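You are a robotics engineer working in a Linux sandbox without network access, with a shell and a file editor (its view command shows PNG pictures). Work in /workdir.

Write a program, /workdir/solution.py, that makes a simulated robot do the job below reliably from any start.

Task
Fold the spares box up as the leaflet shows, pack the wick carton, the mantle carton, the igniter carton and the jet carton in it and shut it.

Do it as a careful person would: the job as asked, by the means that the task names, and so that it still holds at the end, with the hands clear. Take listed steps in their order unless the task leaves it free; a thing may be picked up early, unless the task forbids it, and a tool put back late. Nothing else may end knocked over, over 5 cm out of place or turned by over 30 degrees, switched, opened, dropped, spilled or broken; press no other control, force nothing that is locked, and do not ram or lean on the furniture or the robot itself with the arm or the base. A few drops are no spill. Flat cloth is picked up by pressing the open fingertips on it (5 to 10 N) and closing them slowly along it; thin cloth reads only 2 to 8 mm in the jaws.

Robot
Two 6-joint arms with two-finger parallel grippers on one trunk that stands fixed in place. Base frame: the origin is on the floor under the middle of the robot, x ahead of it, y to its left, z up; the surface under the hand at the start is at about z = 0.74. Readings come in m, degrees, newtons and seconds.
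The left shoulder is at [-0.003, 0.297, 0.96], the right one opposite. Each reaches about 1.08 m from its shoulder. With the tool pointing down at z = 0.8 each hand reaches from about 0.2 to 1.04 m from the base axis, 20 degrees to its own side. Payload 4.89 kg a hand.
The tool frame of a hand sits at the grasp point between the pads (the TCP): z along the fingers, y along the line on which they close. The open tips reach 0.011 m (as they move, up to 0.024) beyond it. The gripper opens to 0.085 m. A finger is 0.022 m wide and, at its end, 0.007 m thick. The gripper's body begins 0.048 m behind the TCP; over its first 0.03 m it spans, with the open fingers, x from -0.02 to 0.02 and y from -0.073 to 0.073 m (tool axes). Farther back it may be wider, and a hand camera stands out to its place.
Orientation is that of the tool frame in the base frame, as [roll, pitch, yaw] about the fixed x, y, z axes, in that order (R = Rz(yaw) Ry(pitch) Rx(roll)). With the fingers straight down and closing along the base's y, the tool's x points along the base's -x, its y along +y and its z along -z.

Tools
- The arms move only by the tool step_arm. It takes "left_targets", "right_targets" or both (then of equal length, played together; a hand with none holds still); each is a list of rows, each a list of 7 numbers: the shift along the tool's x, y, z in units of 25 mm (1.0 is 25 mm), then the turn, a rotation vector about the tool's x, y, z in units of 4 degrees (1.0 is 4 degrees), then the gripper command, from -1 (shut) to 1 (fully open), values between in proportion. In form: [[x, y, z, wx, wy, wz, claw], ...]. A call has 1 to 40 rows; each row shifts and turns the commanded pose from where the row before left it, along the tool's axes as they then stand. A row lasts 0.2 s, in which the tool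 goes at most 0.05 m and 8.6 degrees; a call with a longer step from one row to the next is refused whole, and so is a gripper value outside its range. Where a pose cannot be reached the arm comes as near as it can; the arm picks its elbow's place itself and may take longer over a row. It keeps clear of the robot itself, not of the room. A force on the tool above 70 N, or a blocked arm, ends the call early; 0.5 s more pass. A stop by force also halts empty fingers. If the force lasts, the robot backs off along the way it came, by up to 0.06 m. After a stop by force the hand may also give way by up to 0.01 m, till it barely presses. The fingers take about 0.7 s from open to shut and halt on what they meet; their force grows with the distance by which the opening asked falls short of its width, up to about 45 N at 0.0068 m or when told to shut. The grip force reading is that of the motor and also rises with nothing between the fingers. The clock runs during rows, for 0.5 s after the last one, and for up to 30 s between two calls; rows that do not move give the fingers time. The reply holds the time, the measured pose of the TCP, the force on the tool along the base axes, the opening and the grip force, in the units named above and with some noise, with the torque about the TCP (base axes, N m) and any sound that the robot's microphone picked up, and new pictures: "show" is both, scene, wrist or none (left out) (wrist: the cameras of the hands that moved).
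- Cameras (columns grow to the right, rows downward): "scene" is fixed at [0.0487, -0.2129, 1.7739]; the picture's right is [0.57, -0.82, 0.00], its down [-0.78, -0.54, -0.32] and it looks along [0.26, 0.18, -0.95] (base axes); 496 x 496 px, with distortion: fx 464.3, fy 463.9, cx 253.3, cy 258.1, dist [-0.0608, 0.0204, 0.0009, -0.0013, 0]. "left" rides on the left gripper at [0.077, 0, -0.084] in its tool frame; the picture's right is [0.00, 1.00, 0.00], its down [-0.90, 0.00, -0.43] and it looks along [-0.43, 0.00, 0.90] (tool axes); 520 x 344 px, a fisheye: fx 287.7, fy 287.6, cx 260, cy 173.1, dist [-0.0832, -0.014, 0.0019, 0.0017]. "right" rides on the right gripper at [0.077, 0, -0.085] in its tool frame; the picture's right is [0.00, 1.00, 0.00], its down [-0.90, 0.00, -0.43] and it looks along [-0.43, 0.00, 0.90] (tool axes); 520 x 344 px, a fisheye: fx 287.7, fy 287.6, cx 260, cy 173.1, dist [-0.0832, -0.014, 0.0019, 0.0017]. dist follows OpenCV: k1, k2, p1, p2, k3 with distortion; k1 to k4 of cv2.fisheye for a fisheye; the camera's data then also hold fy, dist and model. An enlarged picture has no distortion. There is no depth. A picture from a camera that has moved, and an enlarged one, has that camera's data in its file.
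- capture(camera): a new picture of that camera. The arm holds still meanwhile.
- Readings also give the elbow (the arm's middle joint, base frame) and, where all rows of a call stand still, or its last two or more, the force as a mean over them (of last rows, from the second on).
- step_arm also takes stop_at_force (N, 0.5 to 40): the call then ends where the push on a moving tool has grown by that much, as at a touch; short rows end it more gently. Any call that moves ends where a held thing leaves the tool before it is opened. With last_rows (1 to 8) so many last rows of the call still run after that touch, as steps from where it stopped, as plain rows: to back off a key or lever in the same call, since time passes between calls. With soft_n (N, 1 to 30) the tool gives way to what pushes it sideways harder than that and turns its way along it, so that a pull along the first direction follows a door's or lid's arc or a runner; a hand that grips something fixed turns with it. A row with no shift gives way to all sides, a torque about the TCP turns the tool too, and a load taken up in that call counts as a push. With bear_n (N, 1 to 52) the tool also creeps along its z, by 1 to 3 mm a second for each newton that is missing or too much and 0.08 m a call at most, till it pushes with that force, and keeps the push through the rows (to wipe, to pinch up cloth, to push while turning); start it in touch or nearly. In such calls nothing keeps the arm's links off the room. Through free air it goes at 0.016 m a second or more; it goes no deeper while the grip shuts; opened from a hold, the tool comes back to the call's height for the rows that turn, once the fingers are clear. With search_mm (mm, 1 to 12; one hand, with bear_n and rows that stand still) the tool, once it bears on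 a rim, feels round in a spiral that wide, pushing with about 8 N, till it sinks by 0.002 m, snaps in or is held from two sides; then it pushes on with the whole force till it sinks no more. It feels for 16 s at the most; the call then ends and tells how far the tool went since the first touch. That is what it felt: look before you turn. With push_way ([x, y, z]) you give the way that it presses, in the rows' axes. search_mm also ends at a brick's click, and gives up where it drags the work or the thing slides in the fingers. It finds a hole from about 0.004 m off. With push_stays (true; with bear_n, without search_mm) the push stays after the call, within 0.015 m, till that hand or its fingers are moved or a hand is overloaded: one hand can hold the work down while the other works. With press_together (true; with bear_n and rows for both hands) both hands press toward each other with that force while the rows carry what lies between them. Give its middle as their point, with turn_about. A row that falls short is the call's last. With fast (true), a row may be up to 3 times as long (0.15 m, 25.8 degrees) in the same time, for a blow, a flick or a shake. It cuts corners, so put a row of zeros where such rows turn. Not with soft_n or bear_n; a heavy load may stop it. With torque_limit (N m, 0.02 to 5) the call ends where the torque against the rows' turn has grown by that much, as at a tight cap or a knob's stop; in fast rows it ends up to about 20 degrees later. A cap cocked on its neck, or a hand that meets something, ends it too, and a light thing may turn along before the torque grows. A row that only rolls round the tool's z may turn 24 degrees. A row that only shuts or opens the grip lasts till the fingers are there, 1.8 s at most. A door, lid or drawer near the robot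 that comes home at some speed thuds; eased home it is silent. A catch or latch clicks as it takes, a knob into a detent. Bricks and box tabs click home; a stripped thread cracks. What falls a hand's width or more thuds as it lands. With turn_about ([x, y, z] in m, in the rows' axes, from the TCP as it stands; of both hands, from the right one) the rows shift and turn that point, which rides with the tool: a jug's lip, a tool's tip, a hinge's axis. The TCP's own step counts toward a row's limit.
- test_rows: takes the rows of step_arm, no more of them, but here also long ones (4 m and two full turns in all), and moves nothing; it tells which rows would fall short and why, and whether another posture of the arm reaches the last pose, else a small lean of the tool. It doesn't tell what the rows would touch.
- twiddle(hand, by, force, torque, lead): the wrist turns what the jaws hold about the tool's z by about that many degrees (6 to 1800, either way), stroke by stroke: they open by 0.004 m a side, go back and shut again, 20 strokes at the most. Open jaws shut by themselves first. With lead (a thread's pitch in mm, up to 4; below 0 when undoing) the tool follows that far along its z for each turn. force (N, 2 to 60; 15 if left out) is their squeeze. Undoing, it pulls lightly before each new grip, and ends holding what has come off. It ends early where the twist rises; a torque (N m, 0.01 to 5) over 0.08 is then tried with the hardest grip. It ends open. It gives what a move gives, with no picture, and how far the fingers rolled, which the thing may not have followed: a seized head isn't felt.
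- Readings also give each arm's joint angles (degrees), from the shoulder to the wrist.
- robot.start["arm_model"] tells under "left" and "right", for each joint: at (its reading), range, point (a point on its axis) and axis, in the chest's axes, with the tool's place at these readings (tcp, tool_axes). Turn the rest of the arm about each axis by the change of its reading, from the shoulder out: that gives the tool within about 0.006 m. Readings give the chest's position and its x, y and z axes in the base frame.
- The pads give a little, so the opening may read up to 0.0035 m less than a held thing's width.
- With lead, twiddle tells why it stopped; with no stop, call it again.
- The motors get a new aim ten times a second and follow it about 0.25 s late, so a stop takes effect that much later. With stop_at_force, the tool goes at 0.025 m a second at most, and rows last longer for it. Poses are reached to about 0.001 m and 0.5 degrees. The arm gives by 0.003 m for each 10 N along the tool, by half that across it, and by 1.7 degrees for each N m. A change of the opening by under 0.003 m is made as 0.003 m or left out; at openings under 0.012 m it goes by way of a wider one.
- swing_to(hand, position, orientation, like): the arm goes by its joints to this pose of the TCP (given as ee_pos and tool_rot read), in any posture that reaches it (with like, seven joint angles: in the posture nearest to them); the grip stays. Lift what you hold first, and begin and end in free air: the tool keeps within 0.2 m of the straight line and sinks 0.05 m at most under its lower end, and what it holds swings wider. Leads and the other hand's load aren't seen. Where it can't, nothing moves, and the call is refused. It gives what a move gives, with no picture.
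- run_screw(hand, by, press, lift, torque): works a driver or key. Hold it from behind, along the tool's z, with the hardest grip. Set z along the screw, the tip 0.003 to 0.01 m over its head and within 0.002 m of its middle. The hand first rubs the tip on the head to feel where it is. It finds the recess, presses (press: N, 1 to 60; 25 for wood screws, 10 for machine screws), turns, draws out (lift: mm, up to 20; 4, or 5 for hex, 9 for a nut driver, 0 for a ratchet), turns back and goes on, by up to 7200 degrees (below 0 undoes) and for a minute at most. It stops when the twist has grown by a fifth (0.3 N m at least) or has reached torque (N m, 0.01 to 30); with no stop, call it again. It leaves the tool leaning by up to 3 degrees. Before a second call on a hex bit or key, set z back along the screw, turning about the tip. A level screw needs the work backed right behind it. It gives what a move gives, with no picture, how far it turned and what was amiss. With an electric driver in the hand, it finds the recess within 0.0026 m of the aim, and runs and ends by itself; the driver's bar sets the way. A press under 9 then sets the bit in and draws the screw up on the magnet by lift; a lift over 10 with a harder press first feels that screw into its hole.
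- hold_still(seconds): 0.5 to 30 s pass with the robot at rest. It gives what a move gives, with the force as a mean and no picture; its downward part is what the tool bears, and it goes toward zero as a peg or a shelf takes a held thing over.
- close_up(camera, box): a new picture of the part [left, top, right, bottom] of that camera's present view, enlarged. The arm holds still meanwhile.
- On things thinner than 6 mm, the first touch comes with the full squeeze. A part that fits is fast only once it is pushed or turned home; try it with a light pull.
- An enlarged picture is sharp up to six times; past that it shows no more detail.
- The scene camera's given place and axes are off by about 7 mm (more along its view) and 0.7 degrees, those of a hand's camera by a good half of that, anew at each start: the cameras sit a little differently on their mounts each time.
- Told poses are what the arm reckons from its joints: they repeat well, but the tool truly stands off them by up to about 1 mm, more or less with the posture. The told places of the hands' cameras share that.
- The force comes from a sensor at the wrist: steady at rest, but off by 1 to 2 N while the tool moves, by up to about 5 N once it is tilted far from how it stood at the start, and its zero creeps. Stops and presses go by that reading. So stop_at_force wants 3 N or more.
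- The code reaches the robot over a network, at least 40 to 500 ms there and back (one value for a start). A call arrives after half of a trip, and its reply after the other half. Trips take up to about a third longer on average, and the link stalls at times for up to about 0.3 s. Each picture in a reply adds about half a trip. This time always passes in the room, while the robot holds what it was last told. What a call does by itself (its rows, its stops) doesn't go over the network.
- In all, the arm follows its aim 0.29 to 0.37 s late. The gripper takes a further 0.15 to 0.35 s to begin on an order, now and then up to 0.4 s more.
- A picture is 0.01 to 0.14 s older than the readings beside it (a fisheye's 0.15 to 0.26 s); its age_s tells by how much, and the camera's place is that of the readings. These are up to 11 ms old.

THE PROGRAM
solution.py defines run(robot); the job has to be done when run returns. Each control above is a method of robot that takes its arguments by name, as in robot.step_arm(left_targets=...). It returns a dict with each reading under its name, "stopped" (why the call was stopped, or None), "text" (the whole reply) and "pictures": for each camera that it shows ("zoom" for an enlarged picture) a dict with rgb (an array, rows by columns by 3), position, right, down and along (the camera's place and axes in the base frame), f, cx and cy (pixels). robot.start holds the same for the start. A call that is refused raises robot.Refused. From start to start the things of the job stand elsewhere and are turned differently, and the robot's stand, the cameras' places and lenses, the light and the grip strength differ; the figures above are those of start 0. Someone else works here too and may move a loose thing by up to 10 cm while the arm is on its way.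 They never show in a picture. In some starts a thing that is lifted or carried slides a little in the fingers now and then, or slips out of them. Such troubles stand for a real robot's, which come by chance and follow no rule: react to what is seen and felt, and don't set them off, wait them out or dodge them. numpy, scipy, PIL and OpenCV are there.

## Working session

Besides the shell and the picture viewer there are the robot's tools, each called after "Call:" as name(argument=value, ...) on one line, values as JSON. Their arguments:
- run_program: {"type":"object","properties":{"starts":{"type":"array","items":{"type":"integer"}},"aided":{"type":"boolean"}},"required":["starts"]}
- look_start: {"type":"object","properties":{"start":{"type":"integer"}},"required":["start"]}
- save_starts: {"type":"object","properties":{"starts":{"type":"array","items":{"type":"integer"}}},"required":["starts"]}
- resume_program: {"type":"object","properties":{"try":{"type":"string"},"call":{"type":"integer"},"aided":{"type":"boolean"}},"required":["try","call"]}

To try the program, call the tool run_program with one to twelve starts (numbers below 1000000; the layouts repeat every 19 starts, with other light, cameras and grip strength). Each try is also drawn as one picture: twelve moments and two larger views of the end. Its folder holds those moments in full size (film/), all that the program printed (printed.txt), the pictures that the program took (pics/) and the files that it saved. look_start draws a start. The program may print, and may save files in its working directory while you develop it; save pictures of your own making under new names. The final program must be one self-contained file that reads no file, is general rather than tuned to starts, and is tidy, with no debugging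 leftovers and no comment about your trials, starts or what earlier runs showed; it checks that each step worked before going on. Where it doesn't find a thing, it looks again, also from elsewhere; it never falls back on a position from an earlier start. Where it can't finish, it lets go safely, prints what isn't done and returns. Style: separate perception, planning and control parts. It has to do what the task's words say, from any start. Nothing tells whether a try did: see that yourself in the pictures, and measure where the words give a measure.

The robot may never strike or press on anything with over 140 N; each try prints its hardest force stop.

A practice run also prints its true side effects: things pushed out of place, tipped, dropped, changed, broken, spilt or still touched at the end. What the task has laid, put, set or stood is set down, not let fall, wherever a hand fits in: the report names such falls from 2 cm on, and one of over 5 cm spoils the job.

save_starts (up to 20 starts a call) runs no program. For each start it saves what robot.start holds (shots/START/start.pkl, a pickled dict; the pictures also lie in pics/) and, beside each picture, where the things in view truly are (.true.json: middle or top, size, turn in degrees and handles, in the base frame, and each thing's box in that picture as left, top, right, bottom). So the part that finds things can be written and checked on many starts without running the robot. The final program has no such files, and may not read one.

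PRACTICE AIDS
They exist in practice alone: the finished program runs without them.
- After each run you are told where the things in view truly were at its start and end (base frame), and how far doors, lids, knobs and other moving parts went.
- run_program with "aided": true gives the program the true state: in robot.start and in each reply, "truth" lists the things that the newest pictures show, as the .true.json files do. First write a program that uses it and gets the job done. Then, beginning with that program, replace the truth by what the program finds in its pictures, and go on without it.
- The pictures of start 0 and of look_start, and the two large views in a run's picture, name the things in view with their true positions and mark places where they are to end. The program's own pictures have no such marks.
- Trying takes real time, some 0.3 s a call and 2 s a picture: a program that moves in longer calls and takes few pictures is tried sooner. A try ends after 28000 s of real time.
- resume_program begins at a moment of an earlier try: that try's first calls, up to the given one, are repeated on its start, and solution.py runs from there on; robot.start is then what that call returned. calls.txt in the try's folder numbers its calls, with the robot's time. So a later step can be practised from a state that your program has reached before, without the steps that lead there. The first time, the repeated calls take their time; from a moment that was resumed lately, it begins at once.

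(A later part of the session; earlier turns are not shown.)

```bash
cd /workdir; cat src/b_perception.py
```

```text
from a_geometry import *  # DEV
DEBUG = []  # DEV


# ======================================================================================
# Perception, 1: pictures, and searching them for a shape
# ======================================================================================

def sample(image, pixels):
    """The image's values at the pixels (column, row); NaN outside it."""
    flat = pixels.reshape(-1, 2).astype(np.float32)
    padded = np.resize(flat, (len(flat) // 1000 + 1, 1000, 2))
    values = cv2.remap(image, padded, None, cv2.INTER_LINEAR, borderValue=np.nan)
    return values.ravel()[:len(flat)].reshape(pixels.shape[:-1])


class View:
    """A picture of a hand's camera as maps of colour ratios, which shadows hardly change. NaN marks the unseen."""

    def __init__(self, hand, picture, poses, mount):
        self.hand, self.mount = hand, mount
        self.told_eye = np.array(picture["position"])
        self.told_axes = np.array([picture[axis] for axis in ("right", "down", "along")])
        self.focus, self.centre = vec(picture["f"], picture["fy"]), vec(picture["cx"], picture["cy"])
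        self.distortion = picture["dist"]
        rgb = cv2.GaussianBlur(picture["rgb"].astype(np.float32), (0, 0), .6)
        unseen = self.covered(rgb.shape[:2], poses) | (cv2.erode(rgb.max(-1), np.ones((5, 5))) < 4)
        self.red, self.green, self.blue = np.where(unseen, np.nan, np.log(np.moveaxis(rgb, -1, 0) + 3))
        self.light = (self.red + self.green) / 2
        self.warmth = self.red - self.blue
        brown = self.warmth > max(.2, .45 * np.nanpercentile(self.warmth, 80))
        self.brown = np.where(unseen, np.nan, brown).astype(np.float32)
        tint = self.green - self.red + .15 * self.warmth
        self.tint = np.where(cv2.erode(brown.astype(np.uint8), np.ones((3, 3))), tint, np.nan)

    @property
    def eye(self):
        return self.told_eye + self.mount[:3] @ self.told_axes

    def project(self, points):
        """The pixels of points in the base frame."""
        axes = Rotation.from_rotvec(self.mount[3:], degrees=True).as_matrix() @ self.told_axes
        rays = (points - self.eye) @ axes.T
        radius = np.hypot(rays[..., 0], rays[..., 1]) + 1e-9
        angle = np.arctan2(radius, rays[..., 2])
        bent = angle * np.polyval([*self.distortion[::-1], 1], np.minimum(angle, 1.4) ** 2)
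        return self.centre + self.focus * rays[..., :2] * (bent / radius)[..., None]

    def covered(self, shape, poses):
        """The pixels behind the robot's own arms."""
        mask = np.zeros(shape, np.uint8)
        own, other = Arm(self.hand, poses[self.hand]), Arm(OTHER[self.hand], poses[OTHER[self.hand]])
        for *centre, radius in np.r_[own.hand, other.spheres]:
            ray = centre - self.eye
            distance = np.linalg.norm(ray)
            if distance > radius + .02 and ray @ self.told_axes[2] > .25 * distance:
                across = np.linalg.svd(ray[None])[2][1:]
                ring = np.array([heading(angle)[:2] for angle in range(0, 360, 30)]) @ across
                rim = self.project(centre + ring * (1.1 * radius + .002))
                cv2.fillConvexPoly(mask, np.clip(rim, -2000, 2000).astype(np.int32), 1)
        return mask > 0


def search(images, inner, outer, places, spread):
    """Places at which the images are high at the inner points and low at the outer ones, best first, and their scores.

    The images come as pairs of a view and one of its maps. The best of the given places are improved on by
    random steps that start as wide as `spread`.
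    """
    def scores(candidates):
        points = at_places(candidates, np.array([inner, outer]).reshape(-1, 3))
        values = np.array([sample(image, view.project(points)) for view, image in images])
        steps = values[..., :len(inner)] - values[..., len(inner):]
        return (np.nansum(steps, 0) / np.maximum(np.isfinite(steps).sum(0), 1)).mean(-1)

    random = np.random.default_rng(0)
    first = np.concatenate([scores(part) for part in np.array_split(places, len(places) // 2000 + 1)])
    best = places[np.argsort(-first)[:12]]
    for scale in .75 ** np.arange(9):
        tries = best[:, None] + random.normal(size=(len(best), 25, 3)) * spread * scale * (np.arange(25) > 0)[:, None]
        values = scores(tries.reshape(-1, 3)).reshape(len(best), -1)
        best, score = tries[np.arange(len(best)), values.argmax(1)], values.max(1)
    order = np.argsort(-score)
    return [Place(*place) for place in best[order]], score[order]


# ======================================================================================
# Perception, 2: the box's edges
# ======================================================================================

BLANK_CORNER = vec(-.14, -.195)


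def blank_map():
    """The flat blank at half a millimetre a pixel: the number of the panel at each pixel, or -1."""
    numbers = np.full((1110, 560), -1, np.int32)
    for number, panel in enumerate(PANELS.values()):
        cv2.fillPoly(numbers, [np.round((panel.outline - BLANK_CORNER) * 2000).astype(np.int32)], number)
    return numbers


BLANK_MAP = blank_map()


def panel_number(points):
    cells = np.clip(np.round((points[..., :2] - BLANK_CORNER) * 2000), 0, vec(*BLANK_MAP.shape[::-1]) - 1).astype(int)
    return BLANK_MAP[cells[..., 1], cells[..., 0]]


class Edges(NamedTuple):
    """Short pieces of the panels' outlines, in the flat blank's frame."""
    panel: np.ndarray       # its number
    middle: np.ndarray
    span: np.ndarray        # from one end to the other
    outward: np.ndarray
    fluted: np.ndarray      # a cut edge, which shows the card's flutes; else a crease or a mere outline

    def chosen(self, which):
        return Edges(*(part[which] for part in self))


def blank_edges():
    pieces, names = [], list(PANELS)
    for number, panel in enumerate(PANELS.values()):
        corners = np.c_[panel.outline, np.full(len(panel.outline), CARD / 2)]
        for start, end in zip(corners, np.roll(corners, 1, 0)):
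            length = np.linalg.norm(end - start)
            count, normal = max(round(length / .02), int(length > .009)), np.cross(end - start, Z) / length
            for middle in start + (end - start) * (np.arange(count)[:, None] + .5) / max(count, 1):
                outward = -normal if panel_number(middle + .001 * normal) == number else normal
                beyond = panel_number(middle + .001 * outward)
                if beyond < 0 or names[beyond] == panel.parent:
                    pieces.append((number, middle, (end - start) / count, outward, beyond < 0))
    return Edges(*map(np.array, zip(*pieces)))


EDGES = blank_edges()


def frames_in_base(box):
    R, t = map(np.array, zip(*map(box.frames().get, PANELS)))
    return box.place.axes @ R, box.place.point(t)


def carried(frames, panel, points, shift=1):
    """Points (or with shift 0, directions) of the flat blank, carried along with their panels."""
    return np.einsum("nij,nj->ni", frames[0][panel], points) + shift * frames[1][panel]


def first_hit(frames, eye, points):
    """How far along the ray from the eye to each point the card is first met: 1 at the point, inf if never."""
    R, t = frames
    start, rays = np.einsum("pji,pj->pi", R, eye - t)[:, None], (points - eye) @ R
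    share = (CARD / 2 - start[..., 2]) / np.where(rays[..., 2] == 0, 1e-9, rays[..., 2])
    hits = panel_number(start + share[..., None] * rays) == np.arange(len(R))[:, None]
    return np.where(hits & (share > 0), share, np.inf).min(0)


def visible_edges(box, eye):
    """The pieces that an eye sees as fluted bands or as the card's outline; `outward` then points across the sight."""
    frames = frames_in_base(box)
    points = carried(frames, EDGES.panel, EDGES.middle)
    sight = np.einsum("nji,nj->ni", frames[0][EDGES.panel], eye - points)
    sight /= np.linalg.norm(sight, axis=1, keepdims=True)
    across = np.cross(EDGES.span, sight)
    foreshortening = np.linalg.norm(across, axis=1) / np.linalg.norm(EDGES.span, axis=1)
    across /= np.linalg.norm(across, axis=1, keepdims=True)
    probe = carried(frames, EDGES.panel, across, 0)
    free = [np.isinf(first_hit(frames, eye, points + side * .0045 * probe)) for side in (1, -1)]
    across[free[1]] *= -1
    facing = np.sum(EDGES.outward * sight, -1)
    fluted = EDGES.fluted & (facing > .5) & (first_hit(frames, eye, points) > .99)
    bulge = np.where(EDGES.fluted[:, None], np.sign(across) * Z, across) * CARD / 2
    edges = Edges(EDGES.panel, EDGES.middle + bulge * ~fluted[:, None], EDGES.span, across, fluted)
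    return edges.chosen((fluted | (free[0] != free[1])) & (foreshortening > .5))


def evidence(view, box, edges, reach):
    """Each piece's pixel and normal, offsets along that normal, and how well an edge shows at each (0 to 1, or NaN)."""
    frames = frames_in_base(box)
    pixel, *ends, beside = (view.project(carried(frames, edges.panel, edges.middle + by))
                            for by in (0, edges.span / 2, -edges.span / 2, edges.outward * .003))
    span = ends[0] - ends[1]
    normal = span[:, ::-1] * vec(1, -1) / np.linalg.norm(span, axis=1, keepdims=True)
    normal *= np.sign(np.sum(normal * (beside - pixel), -1, keepdims=True))
    offsets = np.arange(-reach - 3.5, reach + 3.6, .5)
    strips = (pixel[:, None, None] + offsets[:, None, None] * normal[:, None, None]
              + np.linspace(-.47, .47, 14)[:, None] * span[:, None, None])
    tint, light = sample(view.tint, strips).mean(-1), sample(view.light, strips)
    step = (tint[:, 4:-10] - tint[:, 10:-4]) / .05
    flutes = np.abs(light[..., :-4] - 2 * light[..., 2:-2] + light[..., 4:]).mean(-1)
    flutes = (flutes[:, :-2] + flutes[:, 1:-1] + flutes[:, 2:]) / 3
    ridge = (flutes[:, 6:-6] - (flutes[:, :-12] + flutes[:, 12:]) / 2) / .15
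    strength = np.maximum(np.where(edges.fluted[:, None], ridge, step), 0)
    return pixel, normal, offsets[7:-7], strength ** 2 / (strength ** 2 + .3)


def shown_edges(views, box):
    """For each piece that the views could show: how well it shows, and whether it runs along the box's y."""
    shown, lengthwise = [], []
    for view in views:
        edges = visible_edges(box, view.eye)
        shown.append(evidence(view, box, edges, 1)[3].max(1))
        spans = carried(frames_in_base(box), edges.panel, edges.span, 0) @ box.place.axes
        lengthwise.append(np.abs(spans[:, 1]) > 2 * np.abs(spans[:, 0]))
    shown, lengthwise = np.concatenate(shown), np.concatenate(lengthwise)
    return shown[np.isfinite(shown)], lengthwise[np.isfinite(shown)]


def agreement(views, box):
    return np.sum(shown_edges(views, box)[0] - .3)


def pinned_down(views, box):
    """Whether enough edges show, both ways, to be sure of the box's place."""
    shown, lengthwise = shown_edges(views, box)
    share = np.interp(len(views), (1, 3), (.38, .28))
    return all(part.sum() > max(4, share * len(part)) for part in (shown[lengthwise], shown[~lengthwise]))


def align(views, box, panels, reach, calibrate=False):
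    """Draws the box's place and these panels' angles, and the cameras' mounts too if asked, onto the edges seen."""
    mounts = list({view.hand: view.mount for view in views}.values()) if calibrate else []
    start = np.concatenate([box.place, [box.angles[name] for name in panels], *mounts])
    doubts = np.concatenate([(.01, .01, 3), [3] * len(panels), *[(.003, .003, .005, .35, .35, .35)] * len(mounts)])
    expected = np.where(np.arange(len(start)) < 3 + len(panels), start, 0)

    def adopt(values):
        for mount, part in zip(mounts, values[3 + len(panels):].reshape(-1, 6)):
            mount[:] = part
        return replace(box, place=Place(*values[:3])).bent(dict(zip(panels, values[3:])))

    def pixels(values):
        frames = frames_in_base(adopt(values))
        return np.concatenate([view.project(carried(frames, e.panel, e.middle)) for view, e in zip(views, edges)])

    values = start
    for width in (reach, 3):
        now = adopt(values)
        edges = [visible_edges(now, view.eye) for view in views]
        pixel, normal, offsets, strength = zip(*(evidence(view, now, e, width) for view, e in zip(views, edges)))
        pixel, normal, offsets, strength = np.concatenate(pixel), np.concatenate(normal), offsets[0], np.concatenate(strength)
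        strength = np.nan_to_num(strength)
        slopes = np.stack([np.sum((pixels(values + .01 * step) - pixel) * normal, 1) / .01 for step in np.diag(doubts)], 1)
        change = np.zeros(len(values))
        if width > 3:
            shifts = grid(*[np.linspace(-1.2, 1.2, 17)] * 3)
            cells = np.clip(np.round((shifts @ slopes[:, :3].T + width) * 2), 0, len(offsets) - 1).astype(int)
            change[:3] = shifts[strength[np.arange(len(strength)), cells].sum(1).argmax()]
        for tolerance in (3, 2.5, 2, 1.5, 1.5, 1, 1, 1):
            pull = strength ** 4 * np.exp(-.5 * ((offsets - (slopes @ change)[:, None]) / tolerance) ** 2)
            target = pull @ offsets / (pull.sum(1) + 1e-9)
            weight = pull.max(1) ** .5 / .7 ** 2
            change = np.linalg.solve(slopes.T * weight @ slopes + np.eye(len(values)),
                                     slopes.T * weight @ target + (expected - values) / doubts)
        values = values + change * doubts
    return adopt(values)


def scan_angle(views, box, name):
    """The box with that panel at the angle that agrees best with the views, and whether no other angle comes near."""
    names = ["back wall", "lid"] if name == "lid" else [name]
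    angles = grid(*[np.arange(-78 if name.endswith("ear") else 0, 125 if name in SIDES + ("flap",) else 97, 3. * len(names))] * len(names))
    scores = np.array([agreement(views, box.bent(dict(zip(names, row)))) for row in angles])
    scores -= .005 * np.abs(angles - [box.angles[name] for name in names]).sum(1)
    best = angles[scores.argmax()]
    return box.bent(dict(zip(names, best))), scores.max() - scores[np.abs(angles - best).max(1) > 20].max() > .7


def search_box(views, box, places, spread):
    """The box at the best of the places to which a search for its whole outline leads, or where it was."""
    edges, frames = visible_edges(box, views[0].eye), frames_in_base(replace(box, place=Place(0, 0, 0)))
    inner, outer = (carried(frames, edges.panel, edges.middle + by * edges.outward) - TABLE * Z for by in (-.008, .008))
    found, _ = search([(view, view.tint) for view in views], inner, outer, places, spread)
    distinct = [place for i, place in enumerate(found)
                if all(np.any(np.abs(vec(*place) - earlier) > (.01, .01, 3)) for earlier in found[:i])]
    boxes = [align(views, replace(box, place=place), (), 12) for place in [box.place] + distinct[:3]]
    return boxes[np.argmax([agreement(views, candidate) + 2 * (i == 0) for i, candidate in enumerate(boxes)])]


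def find_blank(views):
    places = grid(np.arange(.25, .66, .02), np.arange(-.1, .5, .02), np.arange(-180, 180, 8.))
    box = search_box(views, Box(Place(*views[-1].eye[:2], 0)), places, vec(.01, .01, 4))
    return replace(box, place=box.place._replace(yaw=wrap(box.place.yaw)))


def calibrate(views, box):
    """Corrects the cameras' mounts from varied views of the flat blank. Returns the blank, or None if it moved."""
    box = replace(box, place=Place(*np.median([fit_box([view], box)[0].place for view in views], 0)))
    for reach in (10, 6, 4):
        box = align(views, box, (), reach, calibrate=True)
    agreeing = [view.hand for view in views if shown_edges([view], box)[0].mean() > .5]
    return box if min(map(agreeing.count, HANDS)) >= 3 else None


def fit_box(views, box, unsure=(), held=False):
    """The box as the views show it, near where it was, and whether the angles of the unsure panels are clear."""
    steps = np.arange(-.12, .121, .015)
    places = box.place + grid(steps, steps, np.arange(-36, 37, 6.))
    box = align(views, box, (), 12) if held else search_box(views, box, places, vec(.008, .008, 3))
    clear = True
    for name in unsure:
        box, distinct = scan_angle(views, box, name)
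        clear &= distinct
    loose = [name for name, angle in box.angles.items() if abs(angle) > 10 and not (box.locked and name in LOCKED_TRAY)]
    if "back wall" in loose and "lid" not in loose and not box.rocked:
        loose.append("lid")
    return align(views, box, loose, 6), clear


# ======================================================================================
# Perception, 3: the other things on the table
# ======================================================================================

def find_table_edge(views):
    """The x at which the wood begins."""
    ys = np.arange(-.25, .6, .02)
    found, score = search([(view, view.brown) for view in views],
                          grid((.005, .02, .04), ys, [0]), grid((-.005, -.02, -.04), ys, [0]),
                          grid(np.arange(.16, .42, .005), [0], [0]), vec(.003, 0, 0))
    return found[0].x if score[0] > .15 else None


def find_board(views):
    """The grey board, which stands out from the brown of the table."""
    inner, outer = (np.concatenate([rectangle(BOARD_SIZE, side * by, BOARD_HEIGHT) for by in (.004, .014)]) for side in (1, -1))
    found, score = search([(view, 1 - view.brown) for view in views], inner, outer,
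                          grid(np.arange(.25, .7, .015), np.arange(-.45, .3, .015), np.arange(-90, 90, 8.)), vec(.008, .008, 4))
    return Block(found[0], BOARD_SIZE, BOARD_HEIGHT) if score[0] > .55 else None


def find_leaflet(views):
    """The leaflet, by the white margins of its leaning face."""
    def margins(inset):
        half = LEAFLET_WIDTH / 2
        x, up = np.r_[grid(np.linspace(-.9, .9, 16) * half, [inset]), grid((inset - half, half - inset), np.linspace(.03, .15, 6))].T
        return np.c_[x, up * sin(LEAFLET_LEAN) - LEAFLET_DEPTH / 2, up * cos(LEAFLET_LEAN)]

    inner, outer = (np.concatenate([margins(side * by) for by in (.004, .01, .02)]) for side in (1, -1))
    found, score = search([(view, 1 - view.brown) for view in views], inner, outer,
                          grid(np.arange(.55, .95, .015), np.arange(-.35, .5, .02), np.arange(-135, -44, 5.)), vec(.008, .01, 3))
    return Block(found[0], (LEAFLET_WIDTH, LEAFLET_DEPTH), LEAFLET_HEIGHT, LEAFLET_LEAN) if score[0] > .4 else None


def find_scene(views):
    """The flat blank and what stands round it, or None if one of them does not show."""
    scene = Scene(find_blank(views), find_leaflet(views), find_board(views), {}, find_table_edge(views))
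    return scene if pinned_down(views, scene.box) and scene.leaflet and scene.board and scene.table_edge else None


CARTON_HUES = {"wick": 182, "mantle": 268, "igniter": 48, "jet": 322}


def find_carton(view, name, around, reach, floor):
    """A carton near a point, by the coloured frame round its label. `floor` tells how high it stands at a place."""
    cell = .002
    chroma = ((view.green - view.red) + 1j * (view.blue - view.green)) * np.exp(-1j * np.radians(CARTON_HUES[name]))
    colour = np.clip(chroma.real - np.abs(chroma.imag), 0, .4).astype(np.float32)

    def frame(height):
        ring, label, beyond = (rectangle(CARTONS[name], inset, height + CARTON_HEIGHT) for inset in (.002, .007, -.004))
        return np.r_[ring, ring], np.r_[label, beyond]

    inner, outer = frame(floor(vec(*around[:2], TABLE)))
    steps = np.arange(-reach, reach, cell)
    cells = grid(around[0] + steps, around[1] + steps, [TABLE + inner[0, 2]])
    plan = cv2.GaussianBlur(np.nan_to_num(sample(colour, view.project(cells))).reshape(len(steps), -1), (0, 0), .7)
    guesses = []
    for yaw in range(-90, 90, 6):
        kernel = np.zeros((65, 65), np.float32)
        for points, sign in ((inner, 1), (outer, -1)):
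            np.add.at(kernel, tuple(np.round(points @ turn(Z, yaw).T / cell + 32).astype(int).T[:2]), sign)
        guesses.append((*cells[cv2.filter2D(plan, -1, kernel).argmax(), :2], yaw))
    for _ in range(2):
        found, score = search([(view, colour)], inner, outer, np.array(guesses), vec(.002, .002, 3))
        inner, outer = frame(floor(found[0].origin))
    label = at_places(np.array(found[:1]), outer[:len(outer) // 2])
    white = np.nan_to_num(1 - sample(view.brown, view.project(label))).mean()
    DEBUG.append((name, score[0], white))  # DEV
    return Block(found[0], CARTONS[name], inner[0, 2]) if score[0] > .08 and white > .55 else None
```

```bash
cd /workdir; sed -n 1,330p src/c_planning.py
```

```text
from a_geometry import *  # DEV


# ======================================================================================
# Planning, 1: the hands' paths for each step, in the box's frame
# ======================================================================================

PEAKS = {**dict.fromkeys(SIDES, 168), **dict.fromkeys(WINGS, 100), "flap": 178}


class Lever:
    """An open hand that levers a flat panel up by its free edge and bends it over.

    The sides of the fingertips push on the edge and carry it up by friction. The first finger lifts it a
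    little; the second then takes over with its tip lower down, so that the edge lies on its flat side.
    """
    LEAD = 0.004

    def __init__(self, name, along, azimuth, gap, first_lift, push, length=None):
        panel = PANELS[name]
        self.out = heading(panel.way)
        self.hinge = panel.hinge * vec(1, 1, 0) + along * np.abs(heading(panel.way + 90))
        self.length = length or panel.length
        self.R, self.gap, self.first_lift, self.push = aim(azimuth), gap, first_lift, push
        self.face = -np.sign(self.R[:, 0] @ self.out) * PAD_HALF_WIDTH

    def toe(self, finger, radius, height, lead, tilt):
        """Finger -1 (first) or 1 at `radius` from the crease; finger 1 is `lead` ahead and `tilt` lower."""
        half, across = self.gap / 2 + PAD_HALF_DEPTH, self.R[:, 1]
        R = (turn(np.cross(Z, across), np.degrees(tilt / 2 / half))
             @ turn(np.cross(self.out, across), np.degrees(lead / 2 / half)) @ self.R)
        point = self.hinge + radius * self.out + finger * half * across + height * Z
        return tip_at(point, R, self.gap, self.face, finger * half)

    def beside(self, radius, height):
        return self.toe(-1, radius, height, -self.LEAD, 0)

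    def lift(self, radius, floor, until=48):
        """From pushing the edge with the tips at `radius` and `floor` to where friction is no longer needed."""
        tilt, short = self.first_lift + .001, self.length - radius

        def reach(height):
            return np.sqrt(self.length ** 2 - height ** 2) - short

        poses = [self.toe(-1, reach(h), h + floor, -self.LEAD, h) for h in np.linspace(0, tilt, 7)[1:]]
        poses += [self.toe(-1, reach(tilt), tilt + floor, lead, tilt) for lead in (-self.LEAD / 2, 0)]
        poses += [self.toe(1, reach(tilt) - .001, floor, lead, tilt) for lead in (self.LEAD / 2, self.LEAD, self.LEAD)]
        for arc in np.arange(self.first_lift + .0015, self.length * np.radians(until), .0015) / self.length:
            poses.append(self.toe(1, self.length * np.cos(arc) - short - .001,
                                  self.length * np.sin(arc) - self.first_lift + floor, self.LEAD, tilt))
        return poses

    def bend(self, angle, radius=None, height=0.):
        """Both fingertips on the panel's outer face, the panel at `angle`, its crease at `height`."""
        radius = radius or self.length - .01
        point = (self.hinge + (radius * cos(angle) + CARD / 2 * sin(angle)) * self.out
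                 + (height + CARD / 2 + radius * sin(angle) - CARD / 2 * cos(angle)) * Z)
        return tip_at(point, self.R, self.gap, self.face)

    def above(self):
        return self.beside(self.length + .008, .08)

    def key_poses(self, peak):
        start = self.length + .008
        return [self.above(), self.beside(start, 0), self.toe(1, .8 * self.length, .01, self.LEAD, self.first_lift),
                self.bend(peak), self.bend(60).shifted(.06 * Z)]


class Sweep:
    """Shut fingers that sweep an ear round the end of its raised side.

    Where the ear passes over the slots they rise and slide toward its crease, so that friction lifts it clear.
    """
    START, PEAK = -75, 142

    def __init__(self, name, azimuth):
        self.sx, self.sy = np.sign(PANELS[name].hinge[:2])
        self.R = aim(azimuth)

    def at(self, angle, height=None):
        height = height or np.interp(angle, (65, 115), (.007, .024))
        radius = np.interp(angle, (0, 62, 115), (.032, .04, .028))
        along = vec(-self.sx * sin(angle), self.sy * cos(angle), 0)
        normal = vec(self.sx * cos(angle), self.sy * sin(angle), 0)
        x, y, _ = np.abs(normal @ self.R)
        bulk = max(PAD_HALF_WIDTH * x + PAD_HALF_DEPTH * y, .0075 * x + .013 * y)
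        pivot = vec(self.sx * .094, self.sy * .0932, height)
        return tip_at(pivot + radius * along + (CARD / 2 + bulk) * normal, self.R)

    def above(self):
        return self.at(self.START, .08)

    def key_poses(self):
        return [self.above()] + [self.at(angle) for angle in (self.START, 0, 70, self.PEAK)] + [self.at(70, .08)]


class RollOver(Lever):
    """A lever that goes on to roll the front wall over its ears and to pinch the inner wall home."""
    OUTER_FACE = PANELS["front wall"].hinge[1] - CARD / 2

    def __init__(self):
        super().__init__("front wall", 0, 270, .03, .014, 9, length=.0868)

    def upright(self):
        return [tip_at(self.hinge + (CARD / 2 + self.length * cos(a)) * self.out + (self.length * sin(a) - .014) * Z,
                       self.R, self.gap, self.face) for a in (62, 72, 82, 90)]

    def top_over(self):
        return [self.bend(90 + angle, .031, .0406) for angle in (10, 20, 30, 40, 50, 60, 74, 88)]

    def straddle(self, height, gap, middle):
        """The fingers on both sides of the front wall, their middle that far inside its outer face."""
        return tip_at(vec(0, self.OUTER_FACE + middle, height), aim(180), gap)

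    def again(self):
        """For a wall that has sprung back: the outer fingertip pushes it upright, the other comes down on its inner part."""
        stages = ((-.045, .08, .05, 35), (-.045, .018, .05, 35), (0, .03, .05, 35), (0, .03, .036, 20), (0, .03, .033, 0))
        return [tip_at(vec(0, self.OUTER_FACE + y, z), aim(180, 270, lean), gap, 0, -gap / 2) for y, z, gap, lean in stages]

    def from_behind(self):
        """For a wall that is partly raised and still straight."""
        return [tip_at(vec(0, y, z), self.R, self.gap, self.face) for y, z in ((-.195, .08), (-.195, .008), (-.125, .018))]

    def inner_down(self):
        return ([self.straddle(height, .044, .0072) for height in (.043, .036)]
                + [self.straddle(height, .033, .0127) for height in (.034, .028, .02, .011)])

    def on_top(self, height):
        return self.straddle(height, 0, .0062)

    def key_poses(self):
        start = self.length + .008
        return [self.above(), self.beside(start, 0), self.upright()[-1], self.top_over()[-1],
                self.inner_down()[0], self.inner_down()[-1], self.on_top(.09)]


def pressing(x, y, R):
    """Shut fingers that lean out of the way and press the card down at (x, y) with their lowest edge."""
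    low = -np.sign(np.round(R[2], 2))
    return tip_at(vec(x, y, CARD), R, 0, low[0] * PAD_HALF_WIDTH, low[1] * PAD_HALF_DEPTH)


def about_back_hinge(angle, y, z):
    return BACK_HINGE + turn(X, angle) @ vec(0, y, z)


class Rock:
    """With the lid held flat, the tray is swung up about the back wall's crease, and later let down again."""
    PEAK = 91
    lid_press = pressing(0, .27, aim(270, 90, 45))
    lid_holds = (pressing(-.03, .17, aim(180, 300, 30)), pressing(-.008, .169, aim(270, 270, 15)),
                 pressing(-.055, .175, aim(135, 210, 20)))

    @staticmethod
    def swing(angle, squeeze=.003):
        return tip_at(about_back_hinge(-angle, -.1947 + squeeze, .012), aim(270), .04, -PAD_HALF_WIDTH)

    @staticmethod
    def on_lid(angle, clear=0.):
        return tip_at(about_back_hinge(angle, .17, CARD / 2 + clear), aim(270, 90, 30), x=-PAD_HALF_WIDTH)

    @staticmethod
    def on_bottom(angle):
        return tip_at(about_back_hinge(-angle, -.12, CARD / 2), aim(270), x=PAD_HALF_WIDTH)


class Shut:
    """The left hand carries the lid over by its far corner; then both hands squeeze the wings in.

    Angles are those of the lid against the table: 0 open flat, 180 shut.
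    """
    GAP, LEAN = .072, 30
    RIDGE, ENTERED = 127, 147
    WIDE, TIGHT = .112, .083
    corner = aim(90, 0, LEAN)
    front_pinch = aim(180, 180, 15)

    @staticmethod
    def lid_point(angle, radius, depth):
        return about_back_hinge(min(angle, 90), .0406, 0) + turn(X, angle) @ vec(0, radius, depth)

    @classmethod
    def pinch(cls, x=-.03, y=-.093, z=.027, gap=.03):
        return tip_at(vec(x, y, z), cls.front_pinch, gap)

    @classmethod
    def behind(cls, angle, radius):
        """The left hand's inner fingertip on the lid's outer face."""
        point = cls.lid_point(angle, radius, -CARD / 2) + (cls.WIDE - cls.GAP * cos(cls.LEAN)) * X
        return tip_at(point, cls.corner, cls.GAP, -PAD_HALF_WIDTH, -cls.GAP / 2)

    @classmethod
    def far_wing(cls, angle, x):
        return tip_at(cls.lid_point(angle, .158, .025) + x * X + cls.creep(angle), cls.corner, cls.GAP, 0, cls.GAP / 2)

    @classmethod
    def near_wing(cls, angle, x):
        return tip_at(cls.lid_point(angle, .15, .027) - x * X + cls.creep(angle), aim(180, 180, 6), 0, -PAD_HALF_WIDTH)

    @classmethod
    def creep(cls, angle):
        return -.003 * (angle - cls.RIDGE) / (cls.ENTERED - cls.RIDGE) * Y

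    @classmethod
    def carry(cls, start):
        return ([cls.behind(angle, .1842).shifted(-.015 * Z) for angle in np.linspace(start, 90, 16)]
                + [cls.behind(angle, .169) for angle in np.linspace(90, 124, 10)])

    @classmethod
    def let_go(cls):
        return [cls.pinch(-.036, -.093, .05, .02), cls.pinch(-.06, -.16, .07, .02), cls.pinch(-.14, -.16, .2, .02)]


def side_pinch(side, azimuth, height, gap):
    return tip_at(vec(PANELS[side].hinge[0], 0, height), aim(azimuth), gap)


# ======================================================================================
# Planning, 2: the ways to do each step, and where the box has to lie for them
# ======================================================================================

class Way(NamedTuple):
    """One way to do a step: who works along which path, where the other hand presses, and poses to check."""
    hand: str
    path: object
    hold: Pose
    moments: list       # dicts of hand: stacked poses; a hand that is left out is parked


def held_way(hand, path, poses, hold):
    return Way(hand, path, hold, [{hand: stack(poses), OTHER[hand]: stack([hold])},
                                  {OTHER[hand]: stack([hold, hold.shifted(.08 * Z)])}])


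def bottom_holds(hand, distance, lean):
    s = 1 if hand == "left" else -1
    return [pressing(0, s * distance, aim(way + 180, way, lean)) for way in 180 - 90 * s + vec(0, -35, 35)]


def side_ways(name):
    for hand, along, distance in (("right", .01, .05), ("left", .01, .03)):
        for azimuth in (180, 0):
            lever = Lever(name, along, azimuth, .04, .006, 12.5)
            for hold in bottom_holds(OTHER[hand], distance, 45):
                yield held_way(hand, lever, lever.key_poses(160), hold)


def ear_ways(name):
    hand, distance, lean = ("right", .05, 45) if name in FRONT_EARS else ("left", .01, 35)
    for azimuth in (180, 90, 270):
        sweep = Sweep(name, azimuth)
        for hold in bottom_holds(OTHER[hand], distance, lean):
            yield held_way(hand, sweep, sweep.key_poses(), hold)


def front_ways():
    roll = RollOver()
    for hold in bottom_holds("left", .05, 45):
        yield held_way("right", roll, roll.key_poses(), hold)


def rocked_ways():
    """The tray is swung up, the wings and the flap are creased and the tray is let down, all at one place."""
    swing = [Rock.swing(angle) for angle in (0, 45, Rock.PEAK)] + [Rock.swing(0, -.01).shifted(.08 * Z)]
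    for hold, *azimuths in itertools.product(Rock.lid_holds, (180, 0), (180, 0)):
        levers = {name: Lever(name, .012, azimuth, .03, .005, 14) for name, azimuth in zip(WINGS, azimuths)}
        levers["flap"] = Lever("flap", 0, 90, .03, .005, 14)
        left = [Rock.on_lid(0, .08), Rock.on_lid(0), Rock.on_lid(0), Rock.on_lid(0), Rock.on_lid(35), Rock.on_lid(55)]
        right = [hold, hold, Rock.on_bottom(85), Rock.on_bottom(35), Rock.on_bottom(0), Rock.on_bottom(0)]
        moments = [{"left": stack(lever.key_poses(PEAKS[name])), "right": stack([hold])} for name, lever in levers.items()]
        moments += [{"left": stack([Rock.lid_press]), "right": stack(swing + [hold, hold.shifted(.15 * Z)])},
                    {"left": stack(left), "right": stack(right)}]
        yield Way("left", levers, hold, moments)


def shut_ways():
    carry, ridge = Shut.carry(25), Shut.far_wing(Shut.RIDGE, Shut.WIDE)
    pairs = [(pose, Shut.pinch()) for pose in (carry[0].shifted(vec(0, .03, .1)), carry[0], carry[8], carry[16], ridge)]
    pairs += [(ridge, pose) for pose in Shut.let_go() + [Shut.near_wing(Shut.RIDGE, .14).shifted(.04 * Z)]]
    pairs += [(Shut.far_wing(angle, Shut.TIGHT), Shut.near_wing(angle, Shut.TIGHT)) for angle in (Shut.RIDGE, Shut.ENTERED)]
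    pairs += [(Shut.far_wing(Shut.ENTERED, Shut.WIDE), Shut.near_wing(Shut.ENTERED, .15).shifted(.05 * Z))]
    left, right = zip(*pairs)
    yield Way("left", Shut, None, [{"left": stack(left), "right": stack(right)},
                                   {"left": stack([Shut.behind(angle, .168) for angle in (160, 183)])}])


def slide_ways(sides):
    for hand, side, azimuth in itertools.product(("right", "left"), sides, (90, 270)):
        poses = [side_pinch(side, azimuth, height, .03) for height in (.01, .1)]
        yield Way(hand, (side, azimuth), None, [{hand: stack(poses)}])


WAYS = {**{name: list(side_ways(name)) for name in SIDES},
        **{name: list(ear_ways(name)) for name in FRONT_EARS + BACK_EARS},
        "front wall": list(front_ways()), "back wall": list(rocked_ways()), "lid": list(shut_ways())}

PARKED = {"left": Pose(vec(.52, .5, 1.06), aim(180), 0.), "right": Pose(vec(.48, -.42, 1.06), aim(180), 0.)}


def own_room(arm, blocks):
    """How far an arm is from its joints' limits, from itself, from the robot's stand and from the blocks."""
    front = np.concatenate([arm.hand, arm.wrist], -2)
    stand = np.hypot(np.maximum(front[..., 0] - .15, 0), np.maximum(front[..., 2] - .7975, 0)) - front[..., 3]
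    return np.minimum.reduce([arm.joint_room, stand.min(-1) - .015, gap_between(arm.wrist, arm.root) - .038,
                              gap_between(arm.hand, arm.root) - .027] + [block.gap_to(front) - .006 for block in blocks])


def room_between(a, b):
    return np.minimum.reduce([gap_between(a.links, b.spheres) - .025, gap_between(a.hand, b.links) - .025,
                              gap_between(a.hand, b.hand) * 2])


def placed(places, poses):
    """Poses given in the box's frame, for each of many places of the box."""
    R, p = Rotation.from_euler("z", places[:, 2:], degrees=True).as_matrix(), at_places(places, poses.p)
    return Pose(p, R[:, None] @ poses.R, np.broadcast_to(poses.gap, p.shape[:2]))


def way_room(way, places, blocks):
    """The least room that a way leaves, for each place (rows of x, y, yaw)."""
    room = np.full(len(places), np.inf)
    for moment in way.moments:
        open_ = np.flatnonzero(room > 0)
        if not len(open_):
            break
        arms = {hand: Arm(hand, placed(places[open_], poses)) for hand, poses in moment.items()}
        rooms = [own_room(arm, blocks).min(1) for arm in arms.values()]
        both = [arms.get(hand) or Arm(hand, PARKED[hand]) for hand in HANDS]
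        room[open_] = np.minimum.reduce([room[open_], room_between(*both).min(1), *rooms])
    return room
```

```bash
cd /workdir; sed -n 330,600p src/c_planning.py; cat src/d_control.py
```

```text
    return room


ENOUGH_ROOM, AMPLE_ROOM = .008, .025


def step_room(step, places, blocks):
    """The room that the best way to do a step leaves, for each place."""
    best = np.full(len(places), -np.inf)
    for way in WAYS[step]:
        tight = np.flatnonzero(best < AMPLE_ROOM)
        if len(tight):
            best[tight] = np.maximum(best[tight], way_room(way, places[tight], blocks))
    return best


def best_way(ways, places, blocks, holds=()):
    """The first way with ample room at all the places, else the roomiest; a hold in use is kept if it will do."""
    rooms = np.array([way_room(way, np.array(places), blocks).min() for way in ways])
    keeps = np.array([way.hold is not None and any(same_pose(way.hold, hold) for hold in holds) for way in ways])
    choice = np.argmax(np.minimum(rooms, AMPLE_ROOM) + keeps * (rooms > ENOUGH_ROOM))
    return ways[choice], rooms[choice]


def spheres_at(places, spheres):
    centres = at_places(places, spheres[:, :3])
    return np.concatenate([centres, np.broadcast_to(spheres[:, 3:], centres.shape[:2] + (1,))], -1)


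def slide_room(scene, places, handles):
    """The room for sliding the box straight to each place by one of its raised sides, and for it to lie there."""
    here, blocks, card = np.array([scene.box.place]), scene.blocks(), scene.box.spheres()

    def clearance(at):
        return np.min([block.gap_to(spheres_at(at, card)) for block in blocks], 0)

    corners = spheres_at(places, np.array([(x, y, 0, 0) for x in (-.09, .09) for y in (-.095, .32)]))
    room = np.minimum(clearance(places) - .006, corners[..., 0].min(1) - scene.table_edge + .01)
    least = min(clearance(here)[0] - .001, .006)
    for share in (.1, .25, .5, .75):
        open_ = np.flatnonzero(room > 0)
        room[open_[clearance(here + share * (places[open_] - here)) < least]] = -1
    ways = [way for way in slide_ways(handles) if way_room(way, here, blocks)[0] > 0]
    best, open_ = np.full(len(places), -1.), np.flatnonzero(room > 0)
    for way in ways:
        open_ = open_[best[open_] < AMPLE_ROOM]
        best[open_] = np.maximum(best[open_], way_room(way, places[open_], blocks))
    return np.minimum(room, best)


def choose_place(scene, steps, handles):
    """A place near by to which the box can be slid and at which the steps have room; and that room."""
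    here, blocks, random = np.array(scene.box.place), scene.blocks(), np.random.default_rng(0)
    places = grid(np.arange(.29, .63, .03), np.arange(0, .43, .035), np.arange(-60, 31, 10))
    kept, kept_room = np.empty((0, 3)), np.empty(0)
    for spread in (1, .5, .25, 0):
        room = slide_room(scene, places, handles)
        places, room = places[room > 0], room[room > 0]
        for step in steps:
            open_ = np.flatnonzero(room > -.02)
            room[open_] = np.minimum(room[open_], step_room(step, places[open_], blocks))
        kept, kept_room = np.r_[kept, places], np.r_[kept_room, room]
        if not len(kept):
            raise Trouble("the box cannot be slid anywhere")
        way_off = np.linalg.norm((kept - here) * vec(1, 1, .003), axis=1)
        order = np.argsort(.03 * way_off - np.minimum(kept_room, AMPLE_ROOM))[:6]
        kept, kept_room = kept[order], kept_room[order]
        places = np.repeat(kept, 20, 0) + random.normal(size=(20 * len(kept), 3)) * vec(.02, .02, 7) * spread
    return Place(*kept[0]), kept_room[0]


SPOTS = {"wick": (.005, .014), "mantle": (.04, -.042), "igniter": (0, .063), "jet": (-.04, -.042)}
RELEASE_MARGIN = .007


class Transfer(NamedTuple):
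    """How a carton gets into the tray. The poses have the fingers open."""
    hand: str
    pick: Pose
    put: Pose
    span: float         # the carton's size between the fingers
    spot: Block


def carton_grasp(carton, azimuth, margin):
    """Open fingers round a carton, their tips just above what it stands on."""
    span, floor = carton.size[azimuth % 180 == 0], carton.height - CARTON_HEIGHT
    return carton.place.pose(tip_at((floor + .0025) * Z, aim(azimuth), span).opened(span + margin))


def plan_transfer(scene, name):
    """The first way with enough room to take a carton to its spot in the tray, or to a free spot near that."""
    carton, others = scene.cartons[name], [block for other, block in scene.cartons.items() if other != name]
    shifts = sorted(grid(np.arange(-10, 11), np.arange(-10, 11)) * .01, key=np.linalg.norm)
    spots = [Block(scene.box.place.place(Place(*SPOTS[name] + shift, 0)), carton.size, CARD + CARTON_HEIGHT) for shift in shifts]
    rim = rectangle(carton.size, 0, .01)
    spots = [spot for spot in spots if scene.stowed(spot)
             and all(other.gap_to(np.c_[spot.place.point(rim), np.full(len(rim), .006)]) > 0 for other in others)]
    if not spots:
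        raise Trouble("no spot is free in the tray")

    def first_with_room(hand, poses):
        arm, parked = Arm(hand, stack(poses)), Arm(OTHER[hand], PARKED[OTHER[hand]])
        fingers = [block.gap_to(arm.hand) + .012 for block in others + scene.walls()]
        rooms = np.minimum(np.min([own_room(arm, [scene.leaflet]), room_between(arm, parked), *fingers], 0), ENOUGH_ROOM)
        return rooms.argmax(), rooms.max()

    options = []
    for hand, quarter in itertools.product(("right", "left"), (0, 90)):
        span = carton.size[quarter == 0]
        if span + .02 < FULL_GAP:
            azimuths = sorted((quarter, quarter + 180), key=lambda azimuth: abs(wrap(azimuth + carton.place.yaw - 180)))
            picks = [carton_grasp(carton, azimuth, margin) for margin in (.02, .012, .007) for azimuth in azimuths]
            puts = [carton_grasp(spot, quarter + half, RELEASE_MARGIN) for spot in spots for half in (180, 0)]
            (i, pick_room), (j, put_room) = first_with_room(hand, picks), first_with_room(hand, puts)
            options.append((min(pick_room, put_room), Transfer(hand, picks[i], puts[j], span, spots[j // 2])))
    return max(options, key=lambda option: option[0])[1]


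# ======================================================================================
# Planning, 3: moves through free air
# ======================================================================================

def to_coordinates(hand, pose):
    """A pose as place, lean and azimuth, the azimuth counted the way the last joint can turn."""
    axis = np.cross(-Z, pose.R[:, 2])
    lean = axis / max(np.linalg.norm(axis), 1e-9) * np.arccos(np.clip(-pose.R[2, 2], -1, 1))
    upright = Rotation.from_rotvec(-lean).as_matrix() @ pose.R
    arm = Arm(hand, pose)
    rough = arm.plane + 180 + arm.roll
    return vec(*pose.p, *np.degrees(lean[:2]), rough + wrap(np.degrees(np.arctan2(upright[1, 0], upright[0, 0])) - rough))


def from_coordinates(rows, gap):
    lean = Rotation.from_rotvec(np.radians(np.c_[rows[:, 3:5], np.zeros(len(rows))]))
    R = (lean * Rotation.from_euler("z", rows[:, 5:], degrees=True)).as_matrix() @ np.diag([1., -1., -1.])
    return Pose(rows[:, :3], R, np.full(len(rows), gap))


def between(a, b):
    """Rows of coordinates in small steps from a to b."""
    count = int(np.max(np.abs(b - a) / vec(.025, .025, .025, 5, 5, 7))) + 1
    return a + (b - a) * np.arange(1, count + 1)[:, None] / count


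def path_through(route, gap):
    poses = from_coordinates(np.concatenate([between(a, b) for a, b in zip(route, route[1:])]), gap)
    return [Pose(*parts) for parts in zip(*poses)]


def air_room(scene, hand, poses, other):
    """The room around a hand that moves freely, with the other hand at the pose `other`."""
    arm = Arm(hand, poses)
    front = np.concatenate([arm.hand, arm.wrist], -2)
    rooms = [own_room(arm, scene.blocks()), room_between(arm, Arm(OTHER[hand], other)),
             (front[..., 2] - front[..., 3]).min(-1) - TABLE - (.03 if scene.leaflet else LEAFLET_HEIGHT)]
    if scene.box:
        rooms.append(gap_between(front, spheres_at(np.array([scene.box.place]), scene.box.spheres())[0]) - .025)
    return np.minimum.reduce(rooms)


def shortest_route(nodes, passable):
    """The shortest chain of nodes from the first to the second over passable legs, or None."""
    costs = np.linalg.norm((nodes[:, None] - nodes) * vec(1, 1, 1, .002, .002, .001), axis=-1) + .05
    queue, reached = [(0., 0., (0,))], set()
    while queue:
        _, cost, chain = heapq.heappop(queue)
        last = chain[-1]
        if last in reached or (last and not passable(nodes[chain[-2]], nodes[last])):
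            continue
        if last == 1:
            return nodes[list(chain)]
        reached.add(last)
        for node in set(range(len(nodes))) - reached:
            heapq.heappush(queue, (cost + costs[last, node] + costs[node, 1], cost + costs[last, node], chain + (node,)))
    return None


def free_path(scene, hand, start, goal, other):
    """Poses that take a hand from start to goal clear of everything: straight, or else through a random roadmap."""
    ends, random = np.array([to_coordinates(hand, pose) for pose in (start, goal)]), np.random.default_rng(0)

    def room(rows):
        return air_room(scene, hand, from_coordinates(rows, max(start.gap, goal.gap)), other)

    def passable(a, b):
        """Near an end that is tight itself, less room will do."""
        rows = between(a, b)
        needed = (end_rooms - .002 + widening * np.linalg.norm(rows[:, None, :3] - ends[:, :3], axis=-1)).min(1)
        return np.all(room(rows) > np.minimum(needed, ENOUGH_ROOM))

    end_rooms, widening = room(ends), .08
    if passable(*ends):
        return path_through(ends, goal.gap)
    nodes = ends[0] + (ends[1] - ends[0]) * random.choice([0, .5, 1], (400, 1))
    nodes[:, :3] += random.normal(size=(400, 3)) * random.choice([.04, .1, .2], (400, 1))
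    nodes[::2, 3:5] = 0
    nodes[::4, 5] = 180
    nodes = np.r_[ends, ends + vec(0, 0, .06, 0, 0, 0), nodes[(room(nodes) > ENOUGH_ROOM) & (nodes[:, 2] < 1.25)][:80]]
    for widening in (.08, 0):
        route = shortest_route(nodes, passable)
        if route is not None:
            return path_through(route, goal.gap)
    raise Trouble(f"no free way for the {hand} hand")


CAMERA_MOUNT = vec(.077, 0, -.084)
CAMERA_AXES = np.array([[0, 1, 0], [-.903, 0, -.43], [-.43, 0, .903]])
SIGHT_LINE = vec(-sin(15), 0, cos(15))


def viewpoint(target, azimuth, distance, tilt=15, gap=FULL_GAP):
    """A pose from which the hand's camera sees `target` clear of the fingers, looking down at `tilt`."""
    R = aim(azimuth, azimuth, tilt - 15)
    return Pose(target - R @ (distance * SIGHT_LINE + CAMERA_MOUNT), R, gap)


def hidden_by(spheres, eye, points):
    """Which of the points lie behind one of the spheres, seen from `eye`."""
    rays = points - eye
    lengths = np.linalg.norm(rays, axis=-1, keepdims=True)
    centres = spheres[:, :3] - eye
    along = np.clip(rays / lengths @ centres.T, 0, lengths)
    squares = np.sum(centres ** 2, -1) - 2 * along * (rays / lengths @ centres.T) + along ** 2
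    return (squares < spheres[:, 3] ** 2).any(-1)


def viewpoints(scene, hand, other, points, yaw, distance, tilts):
    """Free poses, well apart, from which a hand's camera sees the points; those that see the most come first."""
    middle, blockers = (points.min(0) + points.max(0)) / 2, Arm(OTHER[hand], other).spheres
    poses = [viewpoint(middle + shift * distance * heading(yaw + 90), yaw + azimuth, distance + more, tilt)
             for more in (0, .07) for tilt in tilts for azimuth in (180, 215, 145, 270, 90) for shift in (0, -.25, .25)]
    eyes, scores = [pose.p + pose.R @ CAMERA_MOUNT for pose in poses], -np.linspace(0, .15, len(poses))
    for i, (pose, eye) in enumerate(zip(poses, eyes)):
        x, y, z = CAMERA_AXES @ ((points - eye) @ pose.R).T
        scores[i] += np.mean((np.abs(x) < z) & (y > -.6 * z) & (y < .22 * z) & ~hidden_by(blockers, eye, points))
    free, chosen = air_room(scene, hand, stack(poses), other) > ENOUGH_ROOM, []
    for i in np.argsort(-scores):
        if free[i] and all(np.linalg.norm(eyes[i] - eyes[j]) > .35 * distance for j in chosen):
            chosen.append(i)
    return [poses[i] for i in chosen]
from c_planning import *  # DEV


# ======================================================================================
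# Control: rows for the arms, and moves that go by the felt force
# ======================================================================================

class Hands:
    """Drives both hands through poses in the base frame and keeps track of what they were told."""
    ROWS_A_CALL = 40
    TURN_A_ROW = 7.5

    def __init__(self, robot):
        self.robot = robot
        self.reply = robot.hold_still(seconds=.5)
        self.aims = {hand: self.pose(hand) for hand in HANDS}
        self.holds = {}     # for a hand that presses the card down: the aim that gives its force
        self.sounds = ""

    def pose(self, hand):
        R = Rotation.from_euler("xyz", self.reply[hand + "_tool_rot"], degrees=True).as_matrix()
        return Pose(np.array(self.reply[hand + "_ee_pos"]), R, min(self.reply[hand + "_finger_gap"], FULL_GAP))

    def force(self, hand):
        return np.array(self.reply[hand + "_contact_force"])

    def settle(self, hand):
        """Takes the measured pose for the told one. In free air this cancels the arm's small standing error."""
        self.aims[hand] = self.pose(hand).opened(self.aims[hand].gap)

    def wait(self, seconds):
        self.reply = self.robot.hold_still(seconds=seconds)

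    def picture(self, camera):
        return self.robot.capture(camera=camera)["pictures"][camera]

    def rows(self, paths, step):
        """Rows through the paths' poses, and for each row the number of the pose that it heads for."""
        rows, heads_for, now = {hand: [] for hand in paths}, [], dict(self.aims)
        for i, goals in enumerate(zip(*paths.values())):
            legs = {hand: (goal.p - now[hand].p, Rotation.from_matrix(now[hand].R.T @ goal.R).as_rotvec())
                    for hand, goal in zip(paths, goals)}
            count = max(max(int(np.linalg.norm(shift) / step - 1e-6), int(np.degrees(np.linalg.norm(spin)) / self.TURN_A_ROW))
                        for shift, spin in legs.values()) + 1
            for (hand, (shift, spin)), goal in zip(legs.items(), goals):
                for j in range(count):
                    R = now[hand].R @ Rotation.from_rotvec(spin * j / count).as_matrix()
                    row = [*(shift @ R / count / .025), *(np.degrees(spin) / count / 4), 2 * goal.gap / FULL_GAP - 1]
                    rows[hand].append([float(value) for value in row])
                now[hand] = goal
            heads_for += [i] * count
        return rows, heads_for

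    def move(self, step=.03, rest=2, guard=None, carrying=False, **paths):
        """Goes through the poses given for each hand. With `guard` it stops at that force and returns True."""
        for _ in range(8):
            rows, heads_for = self.rows({hand: path + path[-1:] * rest for hand, path in paths.items()}, step)
            for first in range(0, len(heads_for), self.ROWS_A_CALL):
                part = {hand + "_targets": rows[hand][first:first + self.ROWS_A_CALL] for hand in rows}
                try:
                    self.reply = self.robot.step_arm(**part, **({"stop_at_force": guard} if guard else {}))
                except self.robot.Refused as refusal:
                    self.after_stop(paths, moving=paths)
                    raise Trouble(f"a move was refused: {refusal}")
                self.sounds += "".join(re.findall(r"heard:.*", self.reply["text"]))
                stop, short = self.reply["stopped"], "out of reach" in self.reply["text"]
                if stop or short:
                    break
            self.aims.update({hand: path[-1] for hand, path in paths.items()})
            if not stop and not short:
                return False
            self.after_stop(HANDS if stop else paths, moving=paths)
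            if short:
                raise Trouble("an arm fell short of its pose")
            lost = "held thing left" in stop
            if guard and not lost:
                return True
            if carrying or not lost:
                raise Trouble(stop)
            # Card that slides off an open finger is taken for a lost hold: go on from there.
            row = re.search(r"row (\d+)", stop)
            done = heads_for[min(first + int(row.group(1)), len(heads_for)) - 1] if row else 0
            paths = {hand: path[min(done, len(path) - 1):] for hand, path in paths.items()}
        raise Trouble("the move was stopped again and again")

    def after_stop(self, halted, moving):
        """A stop resets the arms' aims to where they stand, so a hand that held the card must press anew."""
        for hand in halted:
            self.settle(hand)
        for hand in set(halted) & set(self.holds) - set(moving):
            self.move(step=.004, **{hand: [self.holds[hand]]})

    def grip(self, hand, gap):
        """Sets the opening and returns what it then measures."""
        self.move(rest=4, **{hand: [self.aims[hand].opened(gap)]})
        return self.reply[hand + "_finger_gap"]

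    def approach(self, hand, *poses):
        """Goes carefully to a pose close to something, where no touch is expected."""
        if self.move(guard=7, **{hand: list(poses)}):
            raise Trouble(f"the {hand} hand met something on its way")
        self.settle(hand)

    def press(self, hand, pose, force):
        """Presses down with that force at the pose, without pushing sideways, and keeps on pressing."""
        self.move(**{hand: [pose.shifted(.05 * Z)]}, rest=0)
        self.approach(hand, pose.shifted(.006 * Z))
        zero, depth = self.force(hand), .003
        for _ in range(5):
            self.move(step=.003, rest=3, **{hand: [pose.shifted(-depth * Z)]})
            felt = self.force(hand) - zero
            if felt[2] > force - 3:
                self.holds[hand] = self.aims[hand].shifted(felt * vec(1, 1, 0) / 4500)
                self.move(**{hand: [self.holds[hand]]})
                return
            depth += min((force - felt[2]) / max(felt[2] / depth, 2000), .008)
        raise Trouble(f"the {hand} hand found nothing to press on")

    def lift_off(self, hand, height):
        """Takes the load off a hand and raises it straight up by that much."""
        self.holds.pop(hand, None)
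        here = self.pose(hand).opened(self.aims[hand].gap)
        self.move(**{hand: [here.shifted(.001 * Z), here.shifted(.006 * Z), here.shifted(height * Z)]})
        self.settle(hand)

    def carry(self, hand, goal, height):
        """Carries a thing with the TCP at that height and sets it down. Returns whether it got down to the goal."""
        start, goal = self.aims[hand], goal.opened(self.aims[hand].gap)
        high = [pose.shifted((height - pose.p[2]) * Z) for pose in (start, goal)]
        across = path_through([to_coordinates(hand, pose) for pose in high], goal.gap)
        self.move(carrying=True, **{hand: high[:1] * 2 + across})
        self.move(step=.01, guard=6, carrying=True, **{hand: [goal]})
        return self.pose(hand).p[2] < goal.p[2] + .008

    def release(self, hand):
        """Opens a hand that grips something; a carton is first lowered till it stands."""
        here = self.pose(hand)
        if here.gap > self.aims[hand].gap + .0012:
            if here.gap > .022:
                self.move(guard=6, **{hand: [self.aims[hand].shifted((TABLE + .024 - here.p[2]) * Z)]})
            self.grip(hand, here.gap + .01)

    def lever_up(self, hand, lever, place, until=48):
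        """Levers a flat panel up. Returns the box's place, corrected by where the edge was felt."""
        out, radius = place.axes @ lever.out, lever.length + .006

        def go(*poses, step=.004):
            self.move(step=step, **{hand: [place.pose(pose) for pose in poses]})
            return self.force(hand) - zero

        self.move(**{hand: [place.pose(lever.beside(radius, .03))]}, rest=0)
        self.approach(hand, place.pose(lever.beside(radius, .003)))
        zero = self.force(hand)
        felt = go(lever.beside(radius, -.0015))[2]
        floor = -.0015 + (felt - 1.5) / 2000 if felt > 1 else 0.
        radius = lever.length - .003
        for _ in range(8):
            felt = go(lever.beside(radius, floor)) @ (out - .4 * Z)
            if felt > lever.push - 1.5:
                break
            radius -= np.clip((lever.push - felt) / 2400, .0005, .003)
        else:
            raise Trouble("the panel's edge was not felt")
        offset = (self.pose(hand).p - place.pose(lever.beside(lever.length, floor)).p) @ out
        if go(*lever.lift(radius, floor, until), step=.03) @ out < 1.5:
            raise Trouble("the panel's edge slipped off the finger")
        return place.shifted(offset * lever.out)
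```

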